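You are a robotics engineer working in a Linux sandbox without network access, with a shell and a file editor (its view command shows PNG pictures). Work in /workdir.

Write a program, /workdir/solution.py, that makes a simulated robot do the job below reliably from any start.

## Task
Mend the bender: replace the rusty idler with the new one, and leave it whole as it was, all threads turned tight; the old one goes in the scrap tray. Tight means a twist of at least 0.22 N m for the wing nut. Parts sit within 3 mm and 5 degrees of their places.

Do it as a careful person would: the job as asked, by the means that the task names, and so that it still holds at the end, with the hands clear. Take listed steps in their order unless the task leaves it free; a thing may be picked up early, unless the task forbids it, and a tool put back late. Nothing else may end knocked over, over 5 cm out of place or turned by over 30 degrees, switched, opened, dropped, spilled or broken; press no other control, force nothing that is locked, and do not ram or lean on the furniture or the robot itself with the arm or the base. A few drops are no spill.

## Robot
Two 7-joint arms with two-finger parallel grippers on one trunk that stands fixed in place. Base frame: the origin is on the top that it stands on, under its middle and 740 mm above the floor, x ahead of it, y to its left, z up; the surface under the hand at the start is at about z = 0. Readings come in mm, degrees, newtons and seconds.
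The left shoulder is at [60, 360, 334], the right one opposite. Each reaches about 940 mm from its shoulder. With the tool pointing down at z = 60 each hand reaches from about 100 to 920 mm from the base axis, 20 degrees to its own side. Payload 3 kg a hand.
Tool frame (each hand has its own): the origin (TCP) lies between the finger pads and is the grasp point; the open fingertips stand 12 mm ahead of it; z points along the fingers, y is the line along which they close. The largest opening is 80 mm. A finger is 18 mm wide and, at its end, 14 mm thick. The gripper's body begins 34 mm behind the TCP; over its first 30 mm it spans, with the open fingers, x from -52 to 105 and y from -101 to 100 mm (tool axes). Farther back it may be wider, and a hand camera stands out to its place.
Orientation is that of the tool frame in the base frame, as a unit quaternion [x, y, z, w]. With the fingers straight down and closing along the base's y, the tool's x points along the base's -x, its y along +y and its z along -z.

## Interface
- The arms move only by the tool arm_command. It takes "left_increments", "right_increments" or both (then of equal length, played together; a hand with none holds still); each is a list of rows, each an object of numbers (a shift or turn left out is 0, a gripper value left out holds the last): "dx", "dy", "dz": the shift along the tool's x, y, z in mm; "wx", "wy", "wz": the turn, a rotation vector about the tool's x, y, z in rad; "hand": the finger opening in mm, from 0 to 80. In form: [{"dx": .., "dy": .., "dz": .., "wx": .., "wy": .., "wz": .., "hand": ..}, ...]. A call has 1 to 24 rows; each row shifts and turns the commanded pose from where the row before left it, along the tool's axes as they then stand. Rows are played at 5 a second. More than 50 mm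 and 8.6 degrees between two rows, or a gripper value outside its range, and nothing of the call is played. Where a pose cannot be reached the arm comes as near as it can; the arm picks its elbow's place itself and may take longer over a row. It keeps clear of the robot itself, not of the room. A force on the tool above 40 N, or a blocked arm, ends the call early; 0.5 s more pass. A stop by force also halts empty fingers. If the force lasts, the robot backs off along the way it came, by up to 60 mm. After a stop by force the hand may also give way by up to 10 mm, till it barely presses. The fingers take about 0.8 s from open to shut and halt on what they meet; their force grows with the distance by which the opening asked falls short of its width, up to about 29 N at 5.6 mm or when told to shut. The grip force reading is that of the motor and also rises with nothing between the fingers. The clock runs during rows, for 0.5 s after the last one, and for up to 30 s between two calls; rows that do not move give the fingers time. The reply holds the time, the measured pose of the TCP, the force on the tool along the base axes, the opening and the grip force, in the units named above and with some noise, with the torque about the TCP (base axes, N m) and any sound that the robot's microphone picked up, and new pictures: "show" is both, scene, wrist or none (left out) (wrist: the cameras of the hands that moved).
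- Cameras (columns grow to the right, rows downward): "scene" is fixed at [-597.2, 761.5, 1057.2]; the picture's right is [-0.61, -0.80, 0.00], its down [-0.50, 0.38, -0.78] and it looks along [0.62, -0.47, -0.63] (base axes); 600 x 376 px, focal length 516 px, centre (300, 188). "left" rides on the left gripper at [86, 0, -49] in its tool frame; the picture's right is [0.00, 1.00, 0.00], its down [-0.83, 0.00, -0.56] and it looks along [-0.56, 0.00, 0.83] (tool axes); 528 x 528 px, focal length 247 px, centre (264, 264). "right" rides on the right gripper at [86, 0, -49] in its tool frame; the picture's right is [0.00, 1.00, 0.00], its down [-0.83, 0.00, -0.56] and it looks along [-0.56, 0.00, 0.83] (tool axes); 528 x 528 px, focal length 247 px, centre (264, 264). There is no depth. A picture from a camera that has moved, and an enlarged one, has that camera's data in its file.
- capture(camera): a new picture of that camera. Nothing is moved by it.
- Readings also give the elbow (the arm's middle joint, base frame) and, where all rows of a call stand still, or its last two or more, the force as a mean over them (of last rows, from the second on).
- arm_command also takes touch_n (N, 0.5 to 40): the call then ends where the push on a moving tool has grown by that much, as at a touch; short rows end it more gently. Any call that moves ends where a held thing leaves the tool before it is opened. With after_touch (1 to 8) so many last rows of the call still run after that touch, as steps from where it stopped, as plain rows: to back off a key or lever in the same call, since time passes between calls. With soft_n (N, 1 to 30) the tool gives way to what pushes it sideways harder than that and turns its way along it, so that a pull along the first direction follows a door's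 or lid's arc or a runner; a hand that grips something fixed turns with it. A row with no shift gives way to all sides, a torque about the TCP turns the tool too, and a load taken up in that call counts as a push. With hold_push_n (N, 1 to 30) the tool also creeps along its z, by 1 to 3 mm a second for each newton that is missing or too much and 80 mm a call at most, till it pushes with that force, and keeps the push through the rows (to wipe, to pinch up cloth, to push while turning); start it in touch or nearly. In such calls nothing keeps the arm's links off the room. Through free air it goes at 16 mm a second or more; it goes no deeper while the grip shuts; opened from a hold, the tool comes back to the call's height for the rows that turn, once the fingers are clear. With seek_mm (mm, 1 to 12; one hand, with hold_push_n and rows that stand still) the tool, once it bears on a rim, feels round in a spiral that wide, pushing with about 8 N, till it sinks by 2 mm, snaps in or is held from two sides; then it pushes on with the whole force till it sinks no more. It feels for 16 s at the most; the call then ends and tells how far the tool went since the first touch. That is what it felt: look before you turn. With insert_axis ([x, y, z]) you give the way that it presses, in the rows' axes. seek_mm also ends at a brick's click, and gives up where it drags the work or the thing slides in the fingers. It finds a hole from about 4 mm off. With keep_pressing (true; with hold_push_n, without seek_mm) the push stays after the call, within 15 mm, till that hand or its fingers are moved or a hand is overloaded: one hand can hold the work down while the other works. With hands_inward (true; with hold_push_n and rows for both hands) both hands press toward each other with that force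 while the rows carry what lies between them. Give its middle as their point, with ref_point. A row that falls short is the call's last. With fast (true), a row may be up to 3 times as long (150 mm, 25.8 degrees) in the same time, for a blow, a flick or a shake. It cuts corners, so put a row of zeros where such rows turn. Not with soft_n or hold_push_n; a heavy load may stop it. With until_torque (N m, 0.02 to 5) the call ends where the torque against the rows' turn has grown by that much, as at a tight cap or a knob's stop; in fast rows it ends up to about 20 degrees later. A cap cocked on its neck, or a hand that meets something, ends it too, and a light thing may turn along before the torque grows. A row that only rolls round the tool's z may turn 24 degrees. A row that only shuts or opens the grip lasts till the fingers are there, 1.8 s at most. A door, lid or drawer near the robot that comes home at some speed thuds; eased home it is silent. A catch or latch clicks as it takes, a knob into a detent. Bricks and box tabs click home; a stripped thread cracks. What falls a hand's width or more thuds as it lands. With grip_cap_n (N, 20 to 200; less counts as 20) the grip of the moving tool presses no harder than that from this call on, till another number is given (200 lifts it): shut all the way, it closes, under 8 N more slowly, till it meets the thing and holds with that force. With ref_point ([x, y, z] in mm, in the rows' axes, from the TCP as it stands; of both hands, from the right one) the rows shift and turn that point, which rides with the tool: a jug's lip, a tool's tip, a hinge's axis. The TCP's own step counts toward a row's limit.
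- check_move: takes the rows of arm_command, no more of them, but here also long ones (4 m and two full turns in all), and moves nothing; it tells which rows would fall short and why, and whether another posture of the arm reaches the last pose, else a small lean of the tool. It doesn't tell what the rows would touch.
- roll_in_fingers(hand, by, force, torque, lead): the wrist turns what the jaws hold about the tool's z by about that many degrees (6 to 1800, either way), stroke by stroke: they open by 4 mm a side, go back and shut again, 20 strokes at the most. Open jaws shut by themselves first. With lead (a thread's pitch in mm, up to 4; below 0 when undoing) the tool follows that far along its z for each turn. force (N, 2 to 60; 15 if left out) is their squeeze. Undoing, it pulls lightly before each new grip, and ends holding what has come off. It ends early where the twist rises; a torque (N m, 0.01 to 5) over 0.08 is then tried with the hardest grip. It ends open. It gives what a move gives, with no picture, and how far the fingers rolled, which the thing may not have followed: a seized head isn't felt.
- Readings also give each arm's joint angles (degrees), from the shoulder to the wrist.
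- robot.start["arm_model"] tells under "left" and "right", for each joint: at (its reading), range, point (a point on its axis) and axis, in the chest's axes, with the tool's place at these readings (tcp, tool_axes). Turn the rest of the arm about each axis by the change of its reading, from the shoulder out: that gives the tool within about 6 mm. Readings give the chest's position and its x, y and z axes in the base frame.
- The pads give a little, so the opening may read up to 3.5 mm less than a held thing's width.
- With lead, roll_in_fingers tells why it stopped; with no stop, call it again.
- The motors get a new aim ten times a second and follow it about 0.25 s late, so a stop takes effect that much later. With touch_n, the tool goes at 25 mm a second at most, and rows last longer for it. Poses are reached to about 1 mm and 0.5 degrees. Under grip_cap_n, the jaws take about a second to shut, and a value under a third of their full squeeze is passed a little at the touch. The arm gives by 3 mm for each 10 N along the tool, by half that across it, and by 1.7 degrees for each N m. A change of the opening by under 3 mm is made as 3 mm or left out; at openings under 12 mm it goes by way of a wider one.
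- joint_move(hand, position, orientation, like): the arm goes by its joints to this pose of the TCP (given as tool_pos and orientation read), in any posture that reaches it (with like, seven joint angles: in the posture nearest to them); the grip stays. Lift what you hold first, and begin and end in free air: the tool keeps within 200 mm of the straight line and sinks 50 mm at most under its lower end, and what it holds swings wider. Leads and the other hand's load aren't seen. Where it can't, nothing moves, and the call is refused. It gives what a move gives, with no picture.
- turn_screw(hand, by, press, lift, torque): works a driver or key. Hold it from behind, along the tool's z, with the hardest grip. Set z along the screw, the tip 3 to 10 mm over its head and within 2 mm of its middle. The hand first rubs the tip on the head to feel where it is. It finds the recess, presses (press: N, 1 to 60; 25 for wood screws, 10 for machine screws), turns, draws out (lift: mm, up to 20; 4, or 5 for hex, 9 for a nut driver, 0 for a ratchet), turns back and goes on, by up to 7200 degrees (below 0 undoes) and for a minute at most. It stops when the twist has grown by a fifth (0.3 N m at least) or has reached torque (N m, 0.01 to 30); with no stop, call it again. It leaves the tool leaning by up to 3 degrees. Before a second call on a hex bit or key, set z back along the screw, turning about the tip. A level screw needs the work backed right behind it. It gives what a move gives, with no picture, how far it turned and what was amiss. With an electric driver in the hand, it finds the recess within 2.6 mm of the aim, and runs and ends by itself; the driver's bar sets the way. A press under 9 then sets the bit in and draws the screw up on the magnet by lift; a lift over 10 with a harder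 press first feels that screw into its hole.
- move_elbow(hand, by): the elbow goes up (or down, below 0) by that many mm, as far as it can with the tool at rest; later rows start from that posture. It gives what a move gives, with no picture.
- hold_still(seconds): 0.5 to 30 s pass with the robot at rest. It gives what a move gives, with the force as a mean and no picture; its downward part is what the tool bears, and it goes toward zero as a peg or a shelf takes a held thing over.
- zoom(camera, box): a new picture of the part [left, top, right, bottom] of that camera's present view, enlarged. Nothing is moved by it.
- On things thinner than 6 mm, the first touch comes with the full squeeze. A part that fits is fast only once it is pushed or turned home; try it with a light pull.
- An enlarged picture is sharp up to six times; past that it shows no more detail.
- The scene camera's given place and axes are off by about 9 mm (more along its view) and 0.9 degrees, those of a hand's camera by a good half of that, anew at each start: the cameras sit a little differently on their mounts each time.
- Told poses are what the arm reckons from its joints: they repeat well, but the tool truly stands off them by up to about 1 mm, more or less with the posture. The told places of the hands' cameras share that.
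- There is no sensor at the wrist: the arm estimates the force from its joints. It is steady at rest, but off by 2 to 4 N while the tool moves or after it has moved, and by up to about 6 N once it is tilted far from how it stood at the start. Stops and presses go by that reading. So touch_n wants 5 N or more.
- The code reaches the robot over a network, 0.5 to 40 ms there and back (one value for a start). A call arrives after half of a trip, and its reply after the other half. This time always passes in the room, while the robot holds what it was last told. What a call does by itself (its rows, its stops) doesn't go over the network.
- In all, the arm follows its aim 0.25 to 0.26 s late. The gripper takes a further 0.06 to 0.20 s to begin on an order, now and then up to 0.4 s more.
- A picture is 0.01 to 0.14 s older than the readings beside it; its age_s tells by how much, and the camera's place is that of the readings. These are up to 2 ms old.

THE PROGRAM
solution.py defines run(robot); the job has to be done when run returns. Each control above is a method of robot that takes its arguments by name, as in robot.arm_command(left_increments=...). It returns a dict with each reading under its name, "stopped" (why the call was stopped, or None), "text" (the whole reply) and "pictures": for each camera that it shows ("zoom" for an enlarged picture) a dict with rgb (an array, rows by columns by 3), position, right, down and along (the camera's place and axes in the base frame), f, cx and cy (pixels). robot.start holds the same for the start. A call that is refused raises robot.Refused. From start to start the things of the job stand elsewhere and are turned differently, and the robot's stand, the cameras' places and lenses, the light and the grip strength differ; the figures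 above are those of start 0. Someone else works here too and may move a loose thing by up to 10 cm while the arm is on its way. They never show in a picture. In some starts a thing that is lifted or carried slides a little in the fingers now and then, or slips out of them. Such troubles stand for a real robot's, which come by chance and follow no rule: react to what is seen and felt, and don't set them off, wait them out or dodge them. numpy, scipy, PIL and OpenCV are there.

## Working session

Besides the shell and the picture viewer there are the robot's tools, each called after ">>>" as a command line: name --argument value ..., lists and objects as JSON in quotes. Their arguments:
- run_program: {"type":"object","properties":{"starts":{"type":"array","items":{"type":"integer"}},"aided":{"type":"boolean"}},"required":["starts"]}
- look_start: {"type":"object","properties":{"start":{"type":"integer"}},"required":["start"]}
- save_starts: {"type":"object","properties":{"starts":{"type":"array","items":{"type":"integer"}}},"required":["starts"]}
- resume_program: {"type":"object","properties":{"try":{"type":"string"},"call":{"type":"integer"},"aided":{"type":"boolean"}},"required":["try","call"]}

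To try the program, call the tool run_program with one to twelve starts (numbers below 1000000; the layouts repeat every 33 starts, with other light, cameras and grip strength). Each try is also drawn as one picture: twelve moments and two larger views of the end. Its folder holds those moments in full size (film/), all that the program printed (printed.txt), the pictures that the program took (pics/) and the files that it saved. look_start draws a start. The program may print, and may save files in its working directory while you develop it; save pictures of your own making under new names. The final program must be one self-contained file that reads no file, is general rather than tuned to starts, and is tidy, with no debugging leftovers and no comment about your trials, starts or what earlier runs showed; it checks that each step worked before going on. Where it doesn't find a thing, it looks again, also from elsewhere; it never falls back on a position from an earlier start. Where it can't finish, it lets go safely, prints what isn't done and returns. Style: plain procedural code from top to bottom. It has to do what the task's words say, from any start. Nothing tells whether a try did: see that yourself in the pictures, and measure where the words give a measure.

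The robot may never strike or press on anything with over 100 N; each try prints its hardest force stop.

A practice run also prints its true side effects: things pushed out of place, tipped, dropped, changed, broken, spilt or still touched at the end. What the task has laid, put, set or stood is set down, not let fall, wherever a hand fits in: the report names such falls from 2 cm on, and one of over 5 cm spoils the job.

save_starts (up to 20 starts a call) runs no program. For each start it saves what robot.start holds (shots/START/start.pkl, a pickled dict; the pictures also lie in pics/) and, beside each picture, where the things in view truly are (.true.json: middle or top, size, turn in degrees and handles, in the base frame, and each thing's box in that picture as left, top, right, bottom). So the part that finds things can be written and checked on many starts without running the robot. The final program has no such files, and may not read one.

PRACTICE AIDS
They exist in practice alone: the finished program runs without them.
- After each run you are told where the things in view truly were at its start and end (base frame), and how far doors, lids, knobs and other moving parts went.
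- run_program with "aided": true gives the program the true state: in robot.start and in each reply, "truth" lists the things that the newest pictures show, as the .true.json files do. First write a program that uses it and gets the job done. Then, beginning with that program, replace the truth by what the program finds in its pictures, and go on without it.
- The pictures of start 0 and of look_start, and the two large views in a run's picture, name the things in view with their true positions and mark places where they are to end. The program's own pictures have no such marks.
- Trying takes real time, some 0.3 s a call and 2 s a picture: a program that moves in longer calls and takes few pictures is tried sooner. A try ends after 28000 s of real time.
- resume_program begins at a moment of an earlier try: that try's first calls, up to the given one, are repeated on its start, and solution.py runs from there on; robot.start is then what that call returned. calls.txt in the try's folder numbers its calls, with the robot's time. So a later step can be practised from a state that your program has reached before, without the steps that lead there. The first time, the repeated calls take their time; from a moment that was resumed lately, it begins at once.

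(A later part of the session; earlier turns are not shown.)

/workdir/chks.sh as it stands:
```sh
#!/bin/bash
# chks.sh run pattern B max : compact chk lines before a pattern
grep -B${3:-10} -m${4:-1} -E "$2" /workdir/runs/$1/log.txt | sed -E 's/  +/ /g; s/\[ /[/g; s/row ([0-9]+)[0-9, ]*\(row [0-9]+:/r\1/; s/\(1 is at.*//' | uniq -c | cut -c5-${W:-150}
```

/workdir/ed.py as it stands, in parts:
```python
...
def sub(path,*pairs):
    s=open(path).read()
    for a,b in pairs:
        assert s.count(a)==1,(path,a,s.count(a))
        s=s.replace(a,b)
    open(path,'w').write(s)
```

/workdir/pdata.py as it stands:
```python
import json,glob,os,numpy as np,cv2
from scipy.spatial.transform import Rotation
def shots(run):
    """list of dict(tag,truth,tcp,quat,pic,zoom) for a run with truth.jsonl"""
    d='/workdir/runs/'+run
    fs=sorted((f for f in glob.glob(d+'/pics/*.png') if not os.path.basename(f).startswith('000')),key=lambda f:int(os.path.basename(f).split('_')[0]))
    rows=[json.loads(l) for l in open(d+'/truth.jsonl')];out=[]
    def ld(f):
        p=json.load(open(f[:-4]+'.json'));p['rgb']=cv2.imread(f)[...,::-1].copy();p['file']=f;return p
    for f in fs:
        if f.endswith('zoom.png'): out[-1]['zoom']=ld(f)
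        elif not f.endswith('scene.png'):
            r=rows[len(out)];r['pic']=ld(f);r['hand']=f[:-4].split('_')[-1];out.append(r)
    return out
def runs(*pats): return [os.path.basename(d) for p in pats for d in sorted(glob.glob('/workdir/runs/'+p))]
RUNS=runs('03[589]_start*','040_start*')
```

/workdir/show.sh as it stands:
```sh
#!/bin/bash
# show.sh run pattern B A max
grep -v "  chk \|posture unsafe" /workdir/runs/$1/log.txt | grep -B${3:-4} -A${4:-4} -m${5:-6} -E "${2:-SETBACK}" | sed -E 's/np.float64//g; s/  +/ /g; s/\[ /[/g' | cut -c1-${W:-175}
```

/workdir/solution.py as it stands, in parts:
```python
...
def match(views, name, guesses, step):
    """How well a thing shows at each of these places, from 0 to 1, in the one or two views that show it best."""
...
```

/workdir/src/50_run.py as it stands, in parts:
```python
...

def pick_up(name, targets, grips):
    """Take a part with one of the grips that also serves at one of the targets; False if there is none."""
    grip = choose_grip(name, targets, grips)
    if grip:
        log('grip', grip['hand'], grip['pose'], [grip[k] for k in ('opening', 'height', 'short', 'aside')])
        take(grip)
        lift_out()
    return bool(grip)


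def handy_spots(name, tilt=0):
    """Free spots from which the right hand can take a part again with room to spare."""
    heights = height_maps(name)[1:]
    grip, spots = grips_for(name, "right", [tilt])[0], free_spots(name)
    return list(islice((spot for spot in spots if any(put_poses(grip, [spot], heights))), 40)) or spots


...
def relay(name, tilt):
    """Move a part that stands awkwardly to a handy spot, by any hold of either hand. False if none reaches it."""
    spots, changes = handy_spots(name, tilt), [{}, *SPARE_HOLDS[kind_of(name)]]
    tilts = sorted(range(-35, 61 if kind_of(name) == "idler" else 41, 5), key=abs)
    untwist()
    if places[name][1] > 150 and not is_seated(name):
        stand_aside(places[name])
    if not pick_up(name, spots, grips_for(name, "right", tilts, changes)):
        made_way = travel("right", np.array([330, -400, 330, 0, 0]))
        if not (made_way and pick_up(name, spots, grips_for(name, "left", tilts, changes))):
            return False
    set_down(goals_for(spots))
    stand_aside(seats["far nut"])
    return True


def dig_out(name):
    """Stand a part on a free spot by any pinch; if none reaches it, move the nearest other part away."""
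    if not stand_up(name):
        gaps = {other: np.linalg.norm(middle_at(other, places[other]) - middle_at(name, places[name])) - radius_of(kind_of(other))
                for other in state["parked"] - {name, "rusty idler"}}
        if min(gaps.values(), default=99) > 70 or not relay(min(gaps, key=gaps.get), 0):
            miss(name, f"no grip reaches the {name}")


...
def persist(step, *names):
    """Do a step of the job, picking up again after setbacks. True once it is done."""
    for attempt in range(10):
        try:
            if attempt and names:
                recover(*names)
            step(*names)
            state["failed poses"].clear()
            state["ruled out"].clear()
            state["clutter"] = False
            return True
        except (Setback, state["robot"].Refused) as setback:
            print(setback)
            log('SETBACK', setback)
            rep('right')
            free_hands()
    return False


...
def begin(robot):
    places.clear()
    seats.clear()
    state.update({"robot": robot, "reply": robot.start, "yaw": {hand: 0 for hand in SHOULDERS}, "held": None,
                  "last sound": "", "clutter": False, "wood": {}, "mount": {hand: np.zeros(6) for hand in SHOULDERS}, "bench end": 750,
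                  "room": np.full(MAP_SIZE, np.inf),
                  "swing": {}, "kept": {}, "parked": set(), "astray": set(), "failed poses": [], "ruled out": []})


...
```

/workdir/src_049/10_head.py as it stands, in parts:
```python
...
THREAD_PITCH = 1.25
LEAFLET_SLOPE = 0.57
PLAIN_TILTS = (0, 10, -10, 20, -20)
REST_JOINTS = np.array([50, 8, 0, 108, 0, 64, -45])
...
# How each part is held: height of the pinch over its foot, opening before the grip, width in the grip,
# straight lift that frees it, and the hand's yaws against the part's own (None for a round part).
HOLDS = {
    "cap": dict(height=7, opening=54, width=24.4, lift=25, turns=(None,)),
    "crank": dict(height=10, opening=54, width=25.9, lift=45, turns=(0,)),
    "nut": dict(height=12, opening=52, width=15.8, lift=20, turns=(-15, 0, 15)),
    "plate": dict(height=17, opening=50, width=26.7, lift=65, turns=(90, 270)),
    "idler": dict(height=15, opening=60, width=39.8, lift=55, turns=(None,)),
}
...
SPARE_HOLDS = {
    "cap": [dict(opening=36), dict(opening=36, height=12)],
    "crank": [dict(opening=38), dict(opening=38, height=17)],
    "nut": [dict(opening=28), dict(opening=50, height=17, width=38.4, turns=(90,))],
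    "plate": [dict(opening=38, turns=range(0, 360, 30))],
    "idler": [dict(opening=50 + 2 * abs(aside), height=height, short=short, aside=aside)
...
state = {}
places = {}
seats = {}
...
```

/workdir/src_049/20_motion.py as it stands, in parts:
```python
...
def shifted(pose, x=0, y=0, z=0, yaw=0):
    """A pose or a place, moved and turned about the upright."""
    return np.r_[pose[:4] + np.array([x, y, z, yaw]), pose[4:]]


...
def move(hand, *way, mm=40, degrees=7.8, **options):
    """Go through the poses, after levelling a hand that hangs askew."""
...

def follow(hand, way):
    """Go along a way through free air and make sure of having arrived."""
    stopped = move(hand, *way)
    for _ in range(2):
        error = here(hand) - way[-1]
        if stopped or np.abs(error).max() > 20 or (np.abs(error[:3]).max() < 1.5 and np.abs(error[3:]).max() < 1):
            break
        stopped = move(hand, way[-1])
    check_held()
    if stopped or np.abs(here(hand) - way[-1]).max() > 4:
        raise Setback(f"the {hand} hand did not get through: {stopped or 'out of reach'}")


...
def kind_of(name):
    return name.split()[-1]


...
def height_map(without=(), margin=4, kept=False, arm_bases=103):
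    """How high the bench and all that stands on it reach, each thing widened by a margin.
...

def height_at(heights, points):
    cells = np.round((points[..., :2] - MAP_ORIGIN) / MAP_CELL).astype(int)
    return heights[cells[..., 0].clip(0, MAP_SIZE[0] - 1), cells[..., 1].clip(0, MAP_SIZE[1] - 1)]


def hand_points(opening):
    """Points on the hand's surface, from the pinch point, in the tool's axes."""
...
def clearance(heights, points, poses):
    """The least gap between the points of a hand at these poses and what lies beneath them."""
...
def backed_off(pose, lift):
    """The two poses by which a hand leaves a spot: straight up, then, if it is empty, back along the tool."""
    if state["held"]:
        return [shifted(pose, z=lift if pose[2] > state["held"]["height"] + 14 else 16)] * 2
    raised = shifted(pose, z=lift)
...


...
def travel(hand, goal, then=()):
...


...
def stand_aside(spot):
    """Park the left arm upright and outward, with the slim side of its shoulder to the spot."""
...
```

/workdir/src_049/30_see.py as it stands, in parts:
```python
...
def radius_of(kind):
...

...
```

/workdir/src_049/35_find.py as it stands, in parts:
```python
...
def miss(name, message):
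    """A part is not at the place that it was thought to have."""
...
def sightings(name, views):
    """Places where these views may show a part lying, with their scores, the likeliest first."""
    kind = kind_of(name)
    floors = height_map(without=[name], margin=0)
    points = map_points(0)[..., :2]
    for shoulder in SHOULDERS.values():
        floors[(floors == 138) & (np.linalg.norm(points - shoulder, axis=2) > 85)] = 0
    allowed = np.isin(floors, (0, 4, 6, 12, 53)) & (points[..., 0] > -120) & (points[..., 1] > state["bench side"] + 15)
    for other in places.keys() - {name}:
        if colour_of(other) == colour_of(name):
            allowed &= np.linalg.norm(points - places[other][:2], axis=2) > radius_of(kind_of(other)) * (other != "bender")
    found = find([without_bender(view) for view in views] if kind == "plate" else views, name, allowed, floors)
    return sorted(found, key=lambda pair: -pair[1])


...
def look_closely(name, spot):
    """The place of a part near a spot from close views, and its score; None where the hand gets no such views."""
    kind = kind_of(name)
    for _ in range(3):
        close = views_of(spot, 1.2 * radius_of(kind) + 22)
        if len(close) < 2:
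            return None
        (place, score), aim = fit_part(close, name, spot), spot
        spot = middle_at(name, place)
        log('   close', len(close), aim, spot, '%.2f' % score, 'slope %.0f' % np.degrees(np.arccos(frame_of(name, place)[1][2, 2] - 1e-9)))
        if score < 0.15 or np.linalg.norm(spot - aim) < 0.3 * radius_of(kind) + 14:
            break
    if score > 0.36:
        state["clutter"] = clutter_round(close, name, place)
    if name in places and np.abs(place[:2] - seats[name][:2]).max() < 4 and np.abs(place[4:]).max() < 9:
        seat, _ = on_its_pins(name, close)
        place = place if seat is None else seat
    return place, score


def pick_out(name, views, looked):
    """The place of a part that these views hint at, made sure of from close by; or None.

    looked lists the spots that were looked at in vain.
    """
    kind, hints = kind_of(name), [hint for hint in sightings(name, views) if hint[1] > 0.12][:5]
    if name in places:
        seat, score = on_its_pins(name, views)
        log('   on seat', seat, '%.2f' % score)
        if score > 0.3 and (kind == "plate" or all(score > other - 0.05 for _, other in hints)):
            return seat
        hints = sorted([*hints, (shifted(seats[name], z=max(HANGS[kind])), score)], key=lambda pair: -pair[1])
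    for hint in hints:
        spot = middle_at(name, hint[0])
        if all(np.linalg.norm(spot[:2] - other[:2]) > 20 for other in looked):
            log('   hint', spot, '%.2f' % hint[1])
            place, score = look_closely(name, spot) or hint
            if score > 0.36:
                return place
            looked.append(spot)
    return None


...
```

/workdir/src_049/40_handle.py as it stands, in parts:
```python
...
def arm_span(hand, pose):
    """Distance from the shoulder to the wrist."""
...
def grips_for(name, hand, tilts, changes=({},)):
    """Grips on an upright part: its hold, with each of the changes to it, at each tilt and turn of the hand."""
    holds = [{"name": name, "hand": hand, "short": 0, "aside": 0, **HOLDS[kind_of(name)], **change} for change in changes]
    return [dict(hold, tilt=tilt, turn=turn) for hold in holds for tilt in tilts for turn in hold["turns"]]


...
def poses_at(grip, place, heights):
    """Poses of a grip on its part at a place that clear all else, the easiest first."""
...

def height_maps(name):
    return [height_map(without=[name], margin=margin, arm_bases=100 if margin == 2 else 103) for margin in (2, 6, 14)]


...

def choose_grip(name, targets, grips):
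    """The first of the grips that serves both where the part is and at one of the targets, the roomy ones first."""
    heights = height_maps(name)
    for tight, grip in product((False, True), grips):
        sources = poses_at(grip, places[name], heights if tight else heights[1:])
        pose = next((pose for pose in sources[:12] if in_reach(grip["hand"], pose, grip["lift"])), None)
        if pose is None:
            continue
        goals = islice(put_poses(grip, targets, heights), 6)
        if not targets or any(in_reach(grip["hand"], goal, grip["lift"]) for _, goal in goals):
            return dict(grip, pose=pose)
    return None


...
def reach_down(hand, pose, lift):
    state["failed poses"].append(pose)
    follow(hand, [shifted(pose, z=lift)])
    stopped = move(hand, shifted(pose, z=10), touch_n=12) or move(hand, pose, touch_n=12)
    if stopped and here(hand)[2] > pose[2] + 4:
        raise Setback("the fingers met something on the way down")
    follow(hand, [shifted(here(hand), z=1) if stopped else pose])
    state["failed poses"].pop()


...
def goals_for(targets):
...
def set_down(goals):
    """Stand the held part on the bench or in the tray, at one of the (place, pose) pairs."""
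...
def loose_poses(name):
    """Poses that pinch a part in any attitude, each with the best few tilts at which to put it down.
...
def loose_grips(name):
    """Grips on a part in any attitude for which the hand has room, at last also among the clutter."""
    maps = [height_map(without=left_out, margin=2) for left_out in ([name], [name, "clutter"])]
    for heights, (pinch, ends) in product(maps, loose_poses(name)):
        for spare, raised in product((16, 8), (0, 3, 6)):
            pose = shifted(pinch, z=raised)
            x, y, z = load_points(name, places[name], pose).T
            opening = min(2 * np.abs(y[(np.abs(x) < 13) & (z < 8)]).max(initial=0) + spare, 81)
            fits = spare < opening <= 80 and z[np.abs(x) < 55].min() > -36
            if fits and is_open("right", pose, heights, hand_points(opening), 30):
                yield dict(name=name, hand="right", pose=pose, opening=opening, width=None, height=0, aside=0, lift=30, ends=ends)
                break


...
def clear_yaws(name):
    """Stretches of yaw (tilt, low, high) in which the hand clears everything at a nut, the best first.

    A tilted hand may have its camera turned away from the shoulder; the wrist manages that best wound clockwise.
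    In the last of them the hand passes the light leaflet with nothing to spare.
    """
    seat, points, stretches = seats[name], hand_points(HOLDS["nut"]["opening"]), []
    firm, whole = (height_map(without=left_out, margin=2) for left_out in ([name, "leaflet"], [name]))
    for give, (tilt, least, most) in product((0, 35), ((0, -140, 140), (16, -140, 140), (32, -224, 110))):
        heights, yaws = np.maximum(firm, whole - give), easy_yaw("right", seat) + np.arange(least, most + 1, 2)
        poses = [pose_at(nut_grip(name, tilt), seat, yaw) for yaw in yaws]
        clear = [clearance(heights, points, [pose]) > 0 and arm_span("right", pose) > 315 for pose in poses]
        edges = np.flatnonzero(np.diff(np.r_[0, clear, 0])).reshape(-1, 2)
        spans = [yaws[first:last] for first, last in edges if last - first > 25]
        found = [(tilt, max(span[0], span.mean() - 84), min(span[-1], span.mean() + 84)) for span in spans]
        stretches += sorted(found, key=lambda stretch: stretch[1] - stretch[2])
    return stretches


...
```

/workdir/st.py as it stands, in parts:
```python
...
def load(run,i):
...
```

```bash
cd /workdir && W=170 ./chks.sh 049_start213 "SETBACK no grip reaches the new idler" 22 1; cat > /tmp/q.py <<'E'
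import sys;sys.path.insert(0,'/workdir')
exec(open('/workdir/st.py').read())
load('049_start213',6)
for xy in ((166,401),(165.7,397.9),(168.4,395.9)):
    places['new idler'][:2]=xy
    name='new idler';heights=height_maps(name)
    for hand in ('right','left'):
        out=[]
        for g in grips_for(name,hand,sorted(range(-35,61,5),key=abs),[{},*SPARE_HOLDS['idler']]):
            ps=poses_at(g,places[name],heights)
            if ps: out.append((g['tilt'],g['height'],g['short'],g['aside'],len(ps),int(min(p[3] for p in ps)),int(max(p[3] for p in ps))))
        print(xy,hand,out)
E
python3 /tmp/q.py
```

```text
  1  chk [249.8 157.9 400. 102.1 15. ] r6 the arm would meet the other arm; short by 4.0 mm and 
  1  chk [249.8 157.9 400. 102.1 15. ] r13 the arm would meet the other arm; short by 10.0 mm and 4.0 de
  1  chk [249.8 157.9 400. 102.1 15. ] r15 the arm would meet the other arm; short by 4.0 mm and 1.0 degrees
  1  chk [249.8 157.9 400. 102.1 15. ] r18 the arm would meet the other arm; short by 6.0 mm and 0.0 deg
  1  chk [253.6 291.2 340. 212.1 15. ] r3 the arm would mee
  1  chk [253.6 291.2 340. 212.1 15. ] r2 the ar
  1  chk [253.6 291.2 340. 212.1 15. ] r17 the arm would meet the other arm; short by 23.0 mm and 2.
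  1  chk [253.6 291.2 340. 212.1 15. ] r19 the arm would meet the other arm; short by 53.0 mm and 2.0 de
  1  chk [253.6 291.2 340. 212.1 15. ] r3 the arm would mee
  1  chk [253.6 291.2 340. 212.1 15. ] r2 the ar
  1  chk [253.6 291.2 340. 212.1 15. ] r17 the arm would meet the other arm; short by 23.0 mm and 2.
  1  chk [253.6 291.2 340. 212.1 15. ] r19 the arm would meet the other arm; short by 53.0 mm and 2.0 de
  1  chk [253.6 291.2 340. 212.1 15. ] r3 the arm would mee
  1  chk [253.6 291.2 340. 212.1 15. ] r2 the ar
  1  chk [253.6 291.2 340. 212.1 15. ] r17 the arm would meet the other arm; short by 23.0 mm and 2.
  1  chk [253.6 291.2 340. 212.1 15. ] r19 the arm would meet the other arm; short by 53.0 mm and 2.0 de
  1  chk [278.5 225.8 400. 212.1 15. ] r3 the arm would mee
  1  chk [278.5 225.8 400. 212.1 15. ] r3 the arm w
  1  fit new idler up/free 0.99 sc 0.95
  1  close 2 [165.7 398.2 15. ] [165.7 397.9 15. ] 0.95 slope 0
  1 search new idler [165.2 400.2 0. -139.1 0. 0. ] 2 [165.7 397.9 0. 136.9 0. 0. ] TRUE [([106, 192, 31], -90, 0), ([166, 401, 15], -87, 0)]
  1 posture 1378 [393.4 734.8 409.2 44. 0.1] F 0.6 -1.0 -0.2 Tz -0.11 w 80.0 [-19, -12, -27, 118, -6, 73, 0] 
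  1 SETBACK no grip reaches the new idler
(166, 401) right [(-35, 15, 7, 14, 1, 181, 181), (-35, 20, 7, 14, 1, 181, 181), (-35, 24, 7, 14, 1, 181, 181), (-35, 15, 11.5, 0, 2, 172, 175), (-35, 20, 11.5, 0, 2, 172, 175), (-35, 24, 11.5, 0, 2, 172, 175)]
(166, 401) left [(50, 20, 11.5, 0, 1, 48, 48), (50, 24, 11.5, 0, 1, 48, 48)]
(165.7, 397.9) right [(-35, 15, 7, 14, 1, 181, 181), (-35, 20, 7, 14, 2, 181, 184), (-35, 24, 7, 14, 2, 181, 184), (-35, 15, 11.5, 0, 1, 175, 175), (-35, 20, 11.5, 0, 1, 175, 175), (-35, 24, 11.5, 0, 1, 175, 175)]
(165.7, 397.9) left []
(168.4, 395.9) right [(-35, 15, 7, 0, 2, 174, 177), (-35, 20, 7, 0, 2, 174, 177), (-35, 24, 7, 0, 2, 174, 177), (-30, 20, 7, -14, 1, 174, 174), (-30, 24, 7, -14, 1, 174, 174), (-35, 15, 7, 14, 3, 177, 183), (-35, 20, 7, 14, 3, 177, 183), (-35, 24, 7, 14, 3, 177, 183), (-30, 15, 11.5, 0, 1, 177, 177), (-35, 15, 11.5, 0, 2, 168, 171), (-30, 20, 11.5, 0, 2, 177, 180), (-35, 20, 11.5, 0, 2, 168, 171), (-30, 24, 11.5, 0, 2, 177, 180), (-35, 24, 11.5, 0, 4, 168, 177)]
(168.4, 395.9) left [(50, 20, 11.5, 0, 1, 48, 48), (50, 24, 11.5, 0, 1, 48, 48)]
```

```bash
cd /workdir && for d in runs/04[1-9]_start{82,214,247,148,181,115}; do [ -d $d ] && { echo $d; grep -E "hint \[ ?10[0-9]\.[0-9] 5|search new idler|grip left|look new idler|set new idler" $d/log.txt | sed 's/  */ /g' | cut -c1-130 | head -8; }; done; grep -n "quick\|0\.2[0-9]\|0\.3" src_047/35_find.py | cut -c1-170; python3 - <<'E'
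import pickle
L=pickle.load(open('/workdir/layouts.pkl','rb'))
print(type(L)); 
try:
    for k in range(33):
        v=L[k]; print(k,{a:[round(float(x)) for x in b[:4]] for a,b in v.items() if a in('new idler','leaflet')})
except Exception as e: print(e, L[0] if not isinstance(L,dict) else list(L.items())[0])
E
```

```text
runs/041_start82
search new idler None [105.2 507.1 0. 0. 0. ] 0.34
grip left [105.2 507.1 15. 27.9 40. ] (0, 0)
look new idler [105.2 507.1 0. 0. 0. ] [-4.2 2.6 0. 0. 0. ] 0.60
set new idler gap 0.2 784 [450.5 -31.3 15.2 -89.5 39.9] F -1.0 -0.6 0.5 Tz -0.09 w 39.4 [-79, -74, 120, 94, 34, 77, -58] 
look new idler [450.5 -31.3 0. 0. 0. ] [-0.9 -1.6 0. 0. 0. ] 0.77
runs/044_start214
search new idler None 5 [103.3 510.1 0. 0. 0. 0. ] TRUE [([106, 192, 31], -90, 0)]
grip left [103.3 510.1 15. -91.1 -35. ] [60, 15, 0, 0]
look new idler [103.3 510.1 0. 0. 0. 0. ] [ 1. -10.2 0. 0. 0. 0. ] 0.75
set new idler gap -0.2 799 [450.2 -30.3 14.8 -30. -34.7] F 2.2 -1.3 4.6 Tz 0.03 w 39.6 [-104, -44, 152, 138, -5, -30, 35] 
look new idler [450.2 -30.3 0. 0. 0. 0. ] [-0.4 0. 0. 0. 0. 0. ] 0.77
runs/046_start247
search new idler None 5 [106. 509. 0. 0. 0. 0.] TRUE [([106, 192, 31], -90, 0)]
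runs/047_start247
search new idler None 5 [105.6 508.3 0. 0. 0. 0. ] TRUE [([106, 192, 31], -90, 0)]
grip left [105.6 508.3 15. 42.9 40. ] [60, 15, 0, 0]
search new idler (300, -100) 3 None TRUE [([106, 192, 31], -90, 0), ([105, 511, 15], -58, 0)]
search new idler (200, 400) 2 [106. 509.8 0. 0. 0. 0. ] TRUE [([106, 192, 31], -90, 0), ([105, 511, 15], -58, 0)]
grip left [106. 509.8 15. 57.9 40. ] [60, 15, 0, 0]
look new idler [106. 509.8 0. 0. 0. 0. ] [-3.6 -0.7 0. 0. 0. 0. ] 0.57
set new idler gap -1.0 980 [ 450.3 -150.9 14. -97.5 40.1] F -1.5 1.1 3.8 Tz -0.13 w 39.7 [-90, -79, 126, 64, 27, 87, -51] 
look new idler [ 450.3 -150.9 0. 0. 0. 0. ] [-0.1 -1.4 0. 0. 0. 0. ] 0.84
runs/048_start247
search new idler None 5 [105.7 507. 0. 0. 0. 0. ] TRUE [([106, 192, 31], -90, 0)]
grip left [105.7 507. 15. 48.7 40. ] [60, 15, 0, 0]
look new idler [105.7 507. 0. 0. 0. 0. ] [-3.2 2.3 0. 0. 0. 0. ] 0.57
search new idler [374.4 390.8 0. 0. 0. 0. ] 3 None TRUE [([106, 192, 31], -90, 0), ([396, -462, 20], 98, 90)]
search new idler (300, -100) 3 None TRUE [([106, 192, 31], -90, 0), ([396, -462, 20], 98, 90)]
search new idler (200, 400) 2 None TRUE [([106, 192, 31], -90, 0), ([396, -462, 20], 98, 90)]
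search new idler (50, 150) 3 None TRUE [([106, 192, 31], -90, 0), ([396, -462, 20], 98, 90)]
search new idler (300, 200) 3 None TRUE [([106, 192, 31], -90, 0), ([396, -462, 20], 98, 90)]
runs/049_start247
 hint [105.5 508.5 15. ] 0.32
search new idler None 5 None TRUE [([106, 192, 31], -90, 0)]
search new idler (300, -100) 3 None TRUE [([106, 192, 31], -90, 0), ([105, 511, 15], -58, 0)]
search new idler (200, 400) 3 None TRUE [([106, 192, 31], -90, 0), ([105, 511, 15], -58, 0)]
search new idler (50, 150) 3 None TRUE [([106, 192, 31], -90, 0), ([105, 511, 15], -58, 0)]
search new idler (300, 200) 3 None TRUE [([106, 192, 31], -90, 0), ([105, 511, 15], -58, 0)]
search new idler (400, -400) 3 None TRUE [([106, 192, 31], -90, 0)]
search new idler (50, -150) 3 None TRUE [([106, 192, 31], -90, 0)]
runs/042_start115
search new idler None [106.7 509.8 0. 0. 0. ] 0.27 TRUE [([106, 192, 31], -90, [16, 46])]
search new idler (300, -100) [364. 151.1 0. 183.4 90. ] 0.13 TRUE [([106, 192, 31], -90, [16, 46])]
search new idler (200, 400) None 0.00 TRUE [([106, 192, 31], -90, [16, 46])]
search new idler (50, 150) [317.2 191. 0. 185.1 90. ] 0.24 TRUE [([106, 192, 31], -90, [16, 46])]
search new idler (300, 200) [331.8 193.1 0. 183.9 90. ] 0.28 TRUE [([106, 192, 31], -90, [16, 46]), ([105, 511, 15], -58, [0, 30])
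search new idler (400, -400) [ 187.2 -493.3 0. -0.9 90. ] 0.23 TRUE [([106, 192, 31], -90, [16, 46])]
search new idler (50, -150) [ -3.6 -61.6 0. 175.3 90. ] 0.24 TRUE [([106, 192, 31], -90, [16, 46])]
search new idler None [106.3 509.1 0. 0. 0. ] 0.28 TRUE [([106, 192, 31], -90, [16, 46])]
90:    if np.ptp(rust) < 0.25:
183:        if score > 0.3 and (kind == "plate" or all(score > other - 0.05 for _, other in found)):
185:    elif found and found[0][1] > 0.3 and not found[0][0][4]:
195:            if score > 0.33:
231:    if score < 0.3 or np.abs(change[:2]).max() > (8 if hand == "right" else 18):
<class 'dict'>
0 {}
1 {}
2 {}
3 {}
4 {}
5 {}
6 {}
7 {}
8 {}
9 {}
10 {}
11 {}
12 {}
13 {}
14 {}
15 {}
16 {}
17 {}
18 {}
19 (0, {'places': {'bender': array([ 1.20409431e+02,  1.50451199e+02,  0.00000000e+00, -1.37191979e-01,
        0.00000000e+00]), 'cap': array([ 1.36409385e+02,  1.50412888e+02,  9.20000000e+01, -1.37191979e-01,
        0.00000000e+00]), 'crank': array([136.40938474, 150.41288756,  67.        ,  -1.13719198,
         0.        ]), 'plate': array([ 1.36409385e+02,  1.50412888e+02,  4.70000000e+01, -1.37191979e-01,
        0.00000000e+00]), 'near nut': array([120.18914126,  58.45146249,  53.        ,  89.86280802,
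         0.        ]), 'far nut': array([120.62971996, 242.45093502,  53.        ,  89.86280802,
         0.        ]), 'rusty idler': array([106.30890387, 108.48484145,  16.        ,  -0.13719198,
         0.        ]), 'good idler': array([ 1.06510038e+02,  1.92484601e+02,  1.60000000e+01, -1.37191979e-01,
        0.00000000e+00]), 'leaflet': array([430.6288   , 366.9268   ,   0.       ,   5.6923088,   0.       ]), 'tray': array([ 159.81872   , -168.71752   ,    0.        ,    0.35175892,
          0.        ]), 'new idler': array([ 232.,   94.,    0., -100.,    0.])}, 'seats': {'cap': array([ 1.36409385e+02,  1.50412888e+02,  9.20000000e+01, -1.37191979e-01,
        0.00000000e+00]), 'crank': array([136.40938474, 150.41288756,  67.        ,  -1.13719198,
         0.        ]), 'plate': array([ 1.36409385e+02,  1.50412888e+02,  4.70000000e+01, -1.37191979e-01,
        0.00000000e+00]), 'near nut': array([120.18914126,  58.45146249,  53.        ,  89.86280802,
         0.        ]), 'far nut': array([120.62971996, 242.45093502,  53.        ,  89.86280802,
         0.        ]), 'rusty idler': array([106.30890387, 108.48484145,  16.        ,  -0.13719198,
         0.        ]), 'good idler': array([ 1.06510038e+02,  1.92484601e+02,  1.60000000e+01, -1.37191979e-01,
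        0.00000000e+00]), 'new idler': array([106.30890387, 108.48484145,  16.        ,  -0.13719198,
         0.        ])}, 'end': np.float64(578.0), 'room': array([[0., 0., 0., ..., 0., 0., 0.],
       [0., 0., 0., ..., 0., 0., 0.],
       [0., 0., 0., ..., 0., 0., 0.],
       ...,
       [0., 0., 0., ..., 0., 0., 0.],
       [0., 0., 0., ..., 0., 0., 0.],
       [0., 0., 0., ..., 0., 0., 0.]], shape=(500, 780), dtype=float16)})
```

```bash
cd /workdir && ./show.sh 049_start247 "DROP crank" 0 300 1 | grep -v "posture\|swing\|untwist\|  *fit \|locate\|on seat\|hint" | sed -n '1,/== done 1/p' | cut -c1-135 | head -40; echo; ./show.sh 049_start243 "DROP new idler" 3 60 1 | grep -v "posture\|swing\|untwist\|  *fit \|locate\|on seat" | cut -c1-135 | head -14
```

```text
DROP crank [186.5, 132.8, 130.8]
SETBACK the crank slipped out of the fingers
 2800 [186.3 132.8 123.8 -1.8 1.6] F -3.0 2.3 0.9 Tz -0.06 w 0.0 [65, 13, 10, 136, -1, 32, 78] 
 close 3 [313.4 54.5 13.6] [315.1 53.8 12. ] 0.67 slope 91
search crank [186.3 132.8 0. -2. 0. 0. ] 3 [326.9 4.2 0. 39.6 88.1 105.7] TRUE [([313, 55, 12], 143, 88)]
upend crank [288.5 85.6 10.6 145.2 10. ] end [10 15 20 -5 30 -15 -20 -25 -30] opening 74
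took crank 2860 [288.8 85. 9.9 145.2 9.8] F -1.1 0.1 1.3 Tz 0.01 w 56.7 [58, 30, 4, 132, -31, 23, -54] 
 lifted 2862 [288.2 85.5 26.2 145.2 9.8] F -2.2 0.1 -2.4 Tz -0.13 w 56.7 [58, 27, 5, 133, -30, 24, -55] 
set crank gap -1.6 2871 [405.2 60. 10. 95.6 9.8] F 0.8 0.3 4.3 Tz 0.0 w 56.4 [52, 35, 0, 120, -12, 33, -34] 
 close 3 [578.1 173.8 30.2] [580. 126.7 30.7] 0.54 slope 27
 close 3 [580. 126.7 30.7] [578.9 74.5 30.7] 0.61 slope 26
 close 3 [578.9 74.5 30.7] [580.3 35.4 30.7] 0.65 slope 25
search crank [405.2 60. 0. 0. 0. 8. ] 3 [591.5 78.2 0. -90.5 23. 9.2] TRUE [([401, 21, 12], 92, 88)]
SETBACK no grip reaches the crank
 2958 [440.1 -35.7 400.2 169.6 14.7] F -2.8 2.9 0.2 Tz -0.22 w 79.9 [49, -16, -4, 127, -15, 61, -118] 
 close 3 [404. 15.5 13.6] [402.2 19.7 14. ] 0.72 slope 84
search crank [591.5 78.2 0. -90.5 23. 9.2] 3 [369.8 -19.7 0. 55.9 82.9 36.5] TRUE [([401, 21, 12], 92, 88)]
upend crank [411.6 60.1 12.1 182.6 -15. ] end [55] opening 36
took crank 3036 [412.1 60.3 12.5 182.5 -15.1] F -2.3 1.5 0.1 Tz 0.02 w 20.8 [35, 37, 12, 117, 5, 38, -141] 
 lifted 3039 [411.6 60.5 28.1 182.5 -15.1] F -1.7 -0.8 -3.3 Tz -0.31 w 20.8 [35, 35, 13, 118, 5, 40, -140] 
set crank gap -2.0 3053 [315.9 -165. 44.4 32.4 55.4] F -1.0 -1.2 7.4 Tz 0.02 w 20.8 [60, 33, -23, 128, 14, 79, -9] 
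 close 3 [303.7 -131. 30.2] [303. -129.8 30.2] 0.70 slope 8
search crank [315.9 -165. 0. -45. 0. 8. ] 3 [288.4 -90. 0. -69.8 0. 8. ] TRUE [([303, -128, 30], -70, 9)]
grip right [288.8 -91.3 11.7 -69.8 38. ] [54, 10, 0, 0]
look crank [288.4 -90. 0. -69.8 0. 8. ] [1.3 0.8 0. -0.6 0. 0. ] 0.67
SETBACK the fingers did not close on the crank
 3117 [290.2 -90.7 12.2 -70.5 37.9] F -3.7 0.7 -1.7 Tz -0.38 w 18.1 [36, 19, 5, 154, 102, 34, 11] 
 close 3 [312.4 -150.2 30.2] [312.8 -151.4 30.2] 0.70 slope 8
search crank [289.6 -89.3 0. -70.4 0. 8. ] 3 [298.5 -111.5 0. -70.3 0. 8. ] TRUE [([312, -151, 30], -70, 9)]
grip right [298.9 -112.9 11.7 -70.3 38. ] [54, 10, 0, 0]
look crank [298.5 -111.5 0. -70.3 0. 8. ] [0.7 0.1 0. -0.3 0. 0. ] 0.67
SETBACK the fingers did not close on the crank
 3190 [299.6 -113.1 11.5 -70.3 38.2] F -2.7 1.2 -0.5 Tz -0.27 w 0.0 [33, 19, 3, 154, 98, 36, 10] 
 close 3 [321.1 -177.6 30.2] [321.7 -179.3 30.2] 0.73 slope 8
search crank [299.2 -111.4 0. -70.5 0. 8. ] 3 [308.4 -139.1 0. -71.8 0. 8. ] TRUE [([321, -178, 30], -72, 9)]
grip right [308.9 -140.4 11.7 -71.8 38. ] [54, 10, 0, 0]
look crank [308.4 -139.1 0. -71.8 0. 8. ] [0.6 0.7 0. -0.4 0. 0. ] 0.67
SETBACK the fingers did not close on the crank
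 3262 [309.1 -140.1 11.1 -72.3 37.9] F -3.2 0.1 -1.2 Tz -0.24 w 18.6 [32, 18, 0, 156, 96, 37, 9] 
 close 3 [328.6 -199.9 30.2] [328.5 -200.9 30.2] 0.72 slope 8

look new idler [28.1 167.5 0. 162. 0. 0. ] [-1.4 -1. 0. 0. 0. 0. ] 0.81
took new idler 1334 [26.8 166.9 20.4 111.5 0. ] F 0.3 -1.4 -0.2 Tz 0.14 w 39.6 [47, 42, 42, 126, -54, 33, 18] 
 lifted 1337 [26.2 166.2 37.1 111.5 0. ] F 1.7 -2.4 -3.1 Tz 0.02 w 39.6 [46, 39, 44, 127, -52, 34, 17] 
DROP new idler [196.3, 148.4, 140.5]
SETBACK the new idler slipped out of the fingers
 1341 [196.3 148.4 133.5 105.4 -0.1] F -1.7 -1.5 -1.1 Tz -0.02 w 0.0 [17, 26, 57, 130, -35, 40, -6] 
 hint [65.2 264.4 20.3] 0.21
 close 3 [65.2 264.4 20.3] [49. 315.4 52.1] 0.00 slope 0
 hint [190.7 292. 20.3] 0.19
 close 3 [190.7 292. 20.3] [204.5 307. 15. ] 0.00 slope 0
 hint [217.7 282.5 20.3] 0.17
 close 3 [217.7 282.5 20.3] [225.2 297.3 15. ] 0.00 slope 0
 hint [105.5 109.1 31. ] 0.05
 close 3 [105.5 109.1 31. ] [97.9 114.3 32.5] 0.12 slope 18
```

```bash
cd /workdir && grep -n "78\|119" src_041/*.py src_042/20*.py src_044/20*.py | cut -c1-200 | head; ./show.sh 049_start247 "DROP near nut" 0 300 1 | grep -E "search|close|DROP|SETB" | head -6 | cut -c1-170;  W=150 ./chks.sh 049_start247 "SETBACK no grip reaches the near nut" 14 1; python3 zs.py 049_start247:0:0 2>/dev/null; ls runs/049_start247/film | head -20
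```

```text
src_041/10_head.py:30:MAP_ORIGIN, MAP_CELL, MAP_SIZE = np.array([-250.0, -700.0]), 2.0, (500, 780)
DROP near nut [154.4, 26.0, 95.6]
SETBACK the near nut slipped out of the fingers
 close 3 [94. -73.1 8.2] [93.9 -72.5 8. ] 0.85 slope 90
search near nut [154.5 26. 0. 2264.4 0. 0. ] 3 [98.1 -61.8 0. 69.8 73.4 -91.1] TRUE [([120, 242, 65], -90, 0), ([93, -72, 8], 159, 90)]
SETBACK no grip reaches the near nut
 close 3 [94.3 -73.2 8.2] [93.7 -72.5 8.2] 0.86 slope 89
  1  swing 3802 [122.2 57.7 95. 264.7 -0.1] F -2.0 2.7 -1.5 Tz -0.16 w 15.7 [48, 8, 32, 152, -12, 22, -174] 
  1  swing 3803 [122.2 57.6 94.9 264.7 -0.1] F -3.0 0.8 -0.3 Tz -0.11 w 15.7 [58, 8, 22, 152, -8, 21, -177] 
  1  swing 3804 [122.4 57.7 94.8 264.7 -0.1] F 0.1 -0.7 -1.2 Tz -0.2 w 15.7 [71, 7, 10, 152, -4, 21, -181] 
  1  swing 3805 [122. 57.7 94.9 264.7 -0.1] F -1.6 -0.7 -0.3 Tz -0.23 w 15.7 [78, 7, 3, 152, -1, 21, -182] 
  1 DROP near nut [154.4, 26.0, 95.6]
  1 SETBACK the near nut slipped out of the fingers
  1  3809 [154.5 26. 88.6 236.7 -0.1] F -4.4 3.0 -1.1 Tz -0.22 w 0.0 [76, 5, 0, 156, 0, 18, -161] 
  1  swing 3832 [329.7 229.8 400.1 0.1 25. ] F -0.7 -0.3 0.4 Tz -0.26 w 79.9 [50, 27, 11, 71, 17, 95, 60] 
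  1  swing 3833 [329.6 229.7 400.3 0.1 25. ] F -3.5 1.1 -0.9 Tz -0.15 w 79.9 [58, 26, 1, 71, 21, 96, 58] 
  1  on seat [120.9 57.6 57. -21. 0. 0. ] 0.03
  1  hint [94. -73.1 8.2] 0.39
  1  fit near nut up/free 0.27 sc 0.85
  1  close 3 [94. -73.1 8.2] [93.9 -72.5 8. ] 0.85 slope 90
  1 search near nut [154.5 26. 0. 2264.4 0. 0. ] 3 [98.1 -61.8 0. 69.8 73.4 -91.1] TRUE [([120, 242, 65], -90, 0), ([93, -72, 8], 159, 90)]
  1 SETBACK no grip reaches the near nut
049_start247 []
00_0s.png
01_118s.png
02_246s.png
03_601s.png
04_934s.png
05_1428s.png
06_1955s.png
07_2819s.png
08_3297s.png
09_4069s.png
10_4759s.png
11_5795s.png
```

View /workdir/runs/049_start247/film.png

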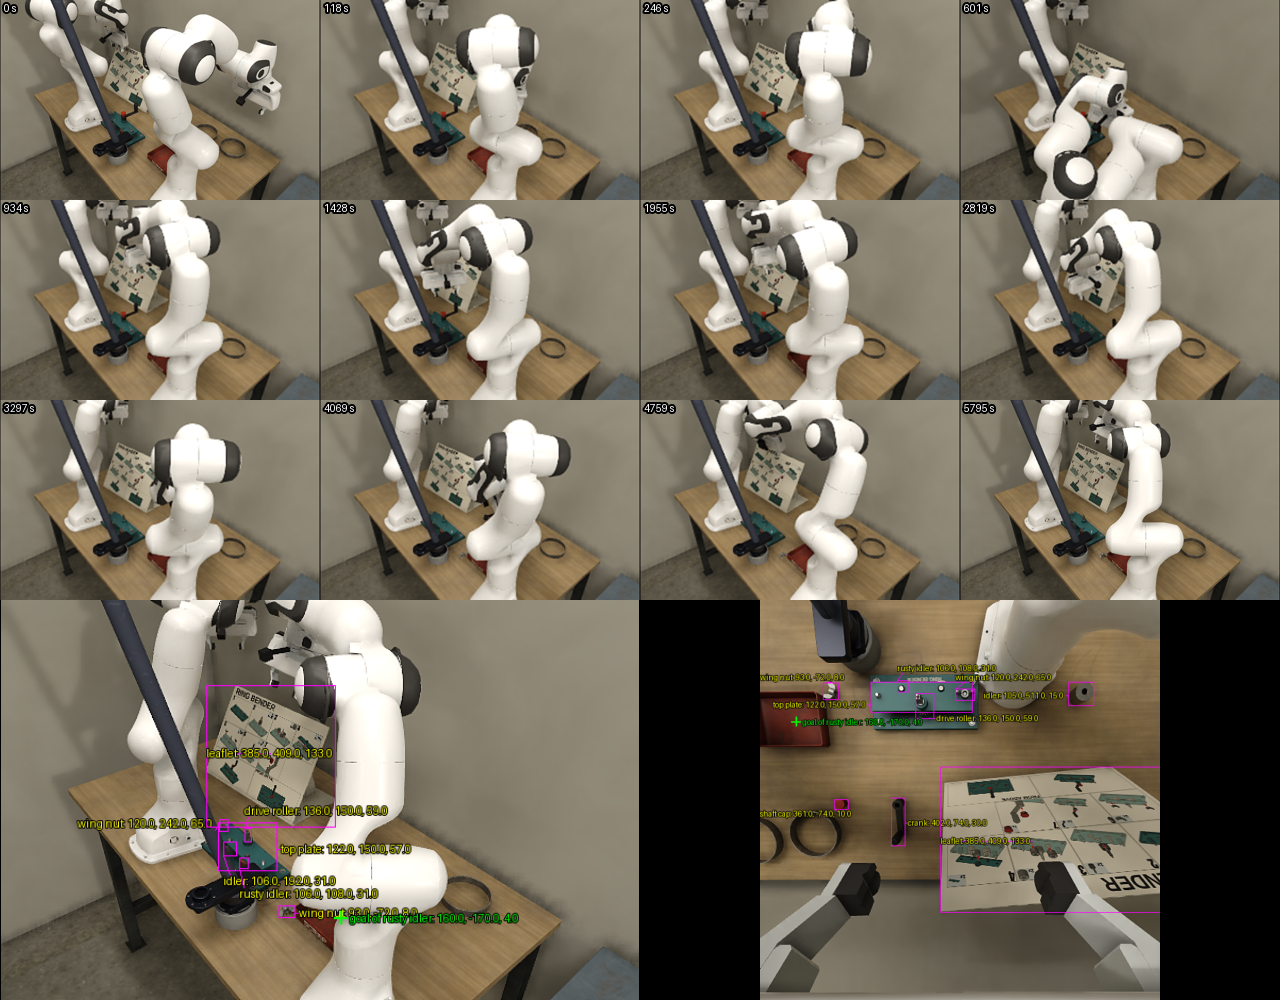

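```bash
cd /workdir && grep -n "prisms = \|disc(0, 0, 5" src_041/20*.py src_042/20*.py src_044/20*.py src_047/20*.py | cut -c1-220; cat > /tmp/q.py <<'E'
import sys;sys.path.insert(0,'/workdir')
exec(open('/workdir/st.py').read())
load('049_start247',2)
name='near nut';places[name]=np.array([98.1,-61.8,0,69.8,73.4,-91.1])
print(len(list(loose_grips(name))))
h=height_map(without=[name],margin=2)
n=0
for pinch,ends in loose_poses(name):
    pose=shifted(pinch,z=3);way=[pose,*backed_off(pose,30)]
    c=clearance(h,hand_points(40),way)
    if c>0: print(pose,c,[round(arm_span('right',p)) for p in way]);n+=1
    if n>25:break
E
python3 /tmp/q.py
```

```text
src_041/20_motion.py:157:    prisms = [(disc(0, 0, 50), 70), (rect(-250, -24, 26, 24), TALL), (rect(state["bench end"], -700, 750, 860), TALL)]
src_042/20_motion.py:157:    prisms = [(disc(0, 0, 50), 70), (rect(-250, -24, 26, 24), TALL), (rect(state["bench end"], -700, 750, 860), TALL)]
src_044/20_motion.py:162:    prisms = [(disc(0, 0, 50), 70), (rect(-250, -24, 26, 24), TALL), (rect(state["bench end"], -700, 750, 860), TALL)]
src_047/20_motion.py:168:    prisms = [(disc(0, 0, 50), 70), (rect(-250, -24, 26, 24), TALL), (rect(state["bench end"], -700, 750, 860), TALL)]
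0
[ 93.7 -73.   11.  158.7   0. ] 5.959583027745443 [308, 299, 289]
[ 93.7 -73.   11.  158.7  -5. ] 5.194207852557791 [304, 295, 284]
[ 93.7 -73.   11.  158.7 -10. ] 4.47271066368203 [302, 293, 281]
[ 93.7 -73.   11.  158.7 -15. ] 3.8005824903774137 [302, 292, 280]
[ 93.7 -73.   11.  -21.3  15. ] 3.8005824903774155 [302, 292, 280]
[ 93.7 -73.   11.   98.7 -20. ] 0.14731246159312406 [249, 236, 200]
[ 93.7 -73.   11.  128.7  -5. ] 5.194207852557792 [296, 287, 273]
[ 93.7 -73.   11.  113.7  -5. ] 5.194207852557791 [293, 283, 268]
[ 93.7 -73.   11.  143.7  -5. ] 5.194207852557792 [300, 291, 278]
[ 93.7 -73.   11.   98.7  -5. ] 5.194207852557791 [291, 282, 266]
[ 93.7 -73.   11.  128.7 -20. ] 3.1829386338848833 [270, 259, 233]
[ 93.7 -73.   11.  113.7 -20. ] 3.1829386338848815 [257, 245, 213]
[ 93.7 -73.   11.  143.7 -20. ] 3.1829386338848833 [286, 275, 257]
```

```bash
cd /workdir && cat > /tmp/q.py <<'E'
import sys;sys.path.insert(0,'/workdir')
exec(open('/workdir/st.py').read())
load('049_start213',6)
name='new idler'
for xy in ((166,401),(165.7,397.9)):
  places[name][:2]=xy
  for give,base in ((0,100),(20,100),(35,100),(0,96)):
    heights=[np.maximum(height_map(without=[name,'leaflet'],margin=2,arm_bases=base),height_map(without=[name],margin=2,arm_bases=base)-give)]
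    for hand in ('left',):
        out=[]
        for g in grips_for(name,hand,sorted(range(-35,71,5),key=abs),[{},*SPARE_HOLDS['idler']]):
            if g['height']!=20: continue
            ps=poses_at(g,places[name],heights)
            if ps: out.append((g['tilt'],g['short'],g['aside'],int(min(p[3] for p in ps)),int(max(p[3] for p in ps))))
        print(xy,give,base,hand,out)
E
python3 /tmp/q.py
```

```text
(166, 401) 0 100 left [(50, 11.5, 0, 48, 48)]
(166, 401) 20 100 left [(50, 11.5, 0, 45, 48)]
(166, 401) 35 100 left [(50, 7, -14, 42, 42), (50, 11.5, 0, 39, 48), (55, 11.5, 0, 51, 51)]
(166, 401) 0 96 left [(50, 7, 0, 45, 51), (50, 11.5, 0, 48, 57)]
(165.7, 397.9) 0 100 left []
(165.7, 397.9) 20 100 left [(50, 11.5, 0, 43, 43)]
(165.7, 397.9) 35 100 left [(50, 11.5, 0, 37, 43)]
(165.7, 397.9) 0 96 left [(50, 7, 0, 46, 46), (50, 11.5, 0, 46, 52)]
```

```bash
cd /workdir && python3 - <<'E'
from ed import sub
sub('src/10_head.py',
('''# straight lift that frees it, and the hand's yaws against the part's own (None for a round part).''',
 '''# straight lift that frees it, the hand's steepest tilt, and its yaws against the part's own (None for a round part).'''),
('lift=25, turns','lift=25, steepest=40, turns'),('lift=45, turns','lift=45, steepest=10, turns'),('lift=20, turns','lift=20, steepest=40, turns'),
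('lift=65, turns','lift=65, steepest=40, turns'),('lift=55, turns','lift=55, steepest=60, turns'),
('''LEAFLET_SLOPE = 0.57
''','''LEAFLET_SLOPE, LEAFLET_GIVE = 0.57, 35
'''))
sub('src/20_motion.py',
('''def height_at(heights, points):''','''def tight_map(name, give):
    """The height map for getting at a part with nothing to spare; the light leaflet counts as lower by `give`."""
    firm, whole = (height_map(without=left_out, margin=2, arm_bases=100) for left_out in ([name, "leaflet"], [name]))
    return np.maximum(firm, whole - give)


def height_at(heights, points):'''))
sub('src/40_handle.py',
('''for hold in holds for tilt in tilts for turn in hold["turns"]]''','''for hold in holds for tilt in tilts for turn in hold["turns"] if tilt <= hold["steepest"]]'''),
('''def height_maps(name):
    return [height_map(without=[name], margin=margin, arm_bases=100 if margin == 2 else 103) for margin in (2, 6, 14)]''',
'''def height_maps(name, give=0):
    """Height maps for handling a part, with ever more room to spare."""
    return [tight_map(name, give), *(height_map(without=[name], margin=margin) for margin in (6, 14))]'''),
('''def choose_grip(name, targets, grips):''','''def choose_grip(name, targets, grips, give=0):'''),
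('''    heights = height_maps(name)
    for tight, grip''','''    heights = height_maps(name, give)
    for tight, grip'''),
('''    follow(hand, [shifted(pose, z=lift)])
    stopped = move(hand, shifted(pose, z=10), touch_n=12) or move(hand, pose, touch_n=12)
    if stopped and''','''    follow(hand, [shifted(pose, z=lift)], slack=15)
    stopped = move(hand, shifted(pose, z=10), touch_n=12) or move(hand, pose, touch_n=12)
    if stopped and'''),
('product((16, 8), (0, 3, 6))','product((16, 8), (0, 3, 6, 9))'),
('''for give, (tilt, least, most) in product((0, 35),''','''for give, (tilt, least, most) in product((0, LEAFLET_GIVE),'''),
)
sub('src/20_motion.py',
('''def follow(hand, way):''','''def follow(hand, way, slack=4):'''),
('''way[-1]).max() > 4:
        raise''','''way[-1]).max() > slack:
        raise'''))
sub('src/50_run.py',
('''def pick_up(name, targets, grips):''','''def pick_up(name, targets, grips, give=0):'''),
('''    grip = choose_grip(name, targets, grips)
    if grip:''','''    grip = choose_grip(name, targets, grips, give)
    if grip:'''),
('''    tilts = sorted(range(-35, 61 if kind_of(name) == "idler" else 41, 5), key=abs)
''','''    tilts = sorted(range(-35, 61, 5), key=abs)
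'''),
('''    if not pick_up(name, spots, grips_for(name, "right", tilts, changes)):
        made_way = travel("right", np.array([330, -400, 330, 0, 0]))
        if not (made_way and pick_up(name, spots, grips_for(name, "left", tilts, changes))):
            return False
    set_down(goals_for(spots))
    stand_aside(seats["far nut"])
    return True
''','''    for give, hand in product((0, LEAFLET_GIVE), ("right", "left")):
        made_way = hand == "right" or travel("right", np.array([330, -400, 330, 0, 0]))
        if made_way and pick_up(name, spots, grips_for(name, hand, tilts, changes), give):
            set_down(goals_for(spots))
            stand_aside(seats["far nut"])
            return True
    return False
'''),
('''            miss(name, f"no grip reaches the {name}")''','''            state["failed poses"].clear()
            miss(name, f"no grip reaches the {name}")'''))
sub('src/35_find.py',
('''    places.clear()
    for hand''','''    places.clear()
    seats.clear()
    for hand'''),
('''(points[..., 1] > state["bench side"] + 15)
''','''(points[..., 1] > state["bench side"] + 15)
    allowed &= points[..., 0] < state["bench end"] - 15
'''),
('''        if score < 0.15 or np.linalg.norm(spot - aim) < 0.3 * radius_of(kind) + 14:
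            break
''','''        if score < 0.15 or np.linalg.norm(spot - aim) < 0.3 * radius_of(kind) + 14:
            break
    else:
        return place, 0
'''),
('''            place, score = look_closely(name, spot) or hint
            if score > 0.36:
''','''            closer = look_closely(name, spot)
            place, score = closer or hint
            if score > (0.36 if closer or place[4] else 0.21):
'''),
('''    looked lists the spots that were looked at in vain.
''','''    An upright part that the hand cannot get close to is taken on trust. looked lists the spots that were looked at in vain.
'''))
E
grep -n "firm, whole" -A3 src/40_handle.py; ./res.sh t_job.py -
```

```text
369:    firm, whole = (height_map(without=left_out, margin=2) for left_out in ([name, "leaflet"], [name]))
370-    for give, (tilt, least, most) in product((0, LEAFLET_GIVE), ((0, -140, 140), (16, -140, 140), (32, -224, 110))):
371:        heights, yaws = np.maximum(firm, whole - give), easy_yaw("right", seat) + np.arange(least, most + 1, 2)
372-        poses = [pose_at(nut_grip(name, tilt), seat, yaw) for yaw in yaws]
373-        clear = [clearance(heights, points, [pose]) > 0 and arm_span("right", pose) > 315 for pose in poses]
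374-        edges = np.flatnonzero(np.diff(np.r_[0, clear, 0])).reshape(-1, 2)
```

```bash
cd /workdir && python3 - <<'E'
from ed import sub
sub('src/20_motion.py',
('''def tight_map(name, give):''','''def tight_map(name, give, arm_bases):'''),
('''margin=2, arm_bases=100) for left_out''','''margin=2, arm_bases=arm_bases) for left_out'''))
sub('src/40_handle.py',
('''tight_map(name, give), *''','''tight_map(name, give, 100), *'''),
('''    firm, whole = (height_map(without=left_out, margin=2) for left_out in ([name, "leaflet"], [name]))
''',''),
('''np.maximum(firm, whole - give), easy_yaw''','''tight_map(name, give, 103), easy_yaw'''))
E
cat > final.py <<'E'
import re,glob,sys
out=[]
for f in sorted(glob.glob('/workdir/src/[0-9]*.py')):
    t=''.join(l for l in open(f) if not re.match(r'\s*(if [^:]*: )?(log|rep)\(',l))
    out.append(t.strip('\n'))
open(sys.argv[1] if len(sys.argv)>1 else '/workdir/solution.py','w').write('\n\n\n'.join(out)+'\n')
E
python3 final.py /tmp/final.py && python3 chk.py /tmp/final.py x; wc /tmp/final.py; grep -n "log(\|rep(" /tmp/final.py; ./res.sh t_job.py -
```

```text
unused {'run'}
 1793 11060 86854 /tmp/final.py
509:    logs = np.log(cv2.GaussianBlur(rgb.astype(np.float32), (0, 0), 0.7) + 8)
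714:    edges = ramp(np.hypot(*np.gradient(np.log(rgb[..., 1] + np.float32(8)))), 0.02, 0.08) - 0.3
```

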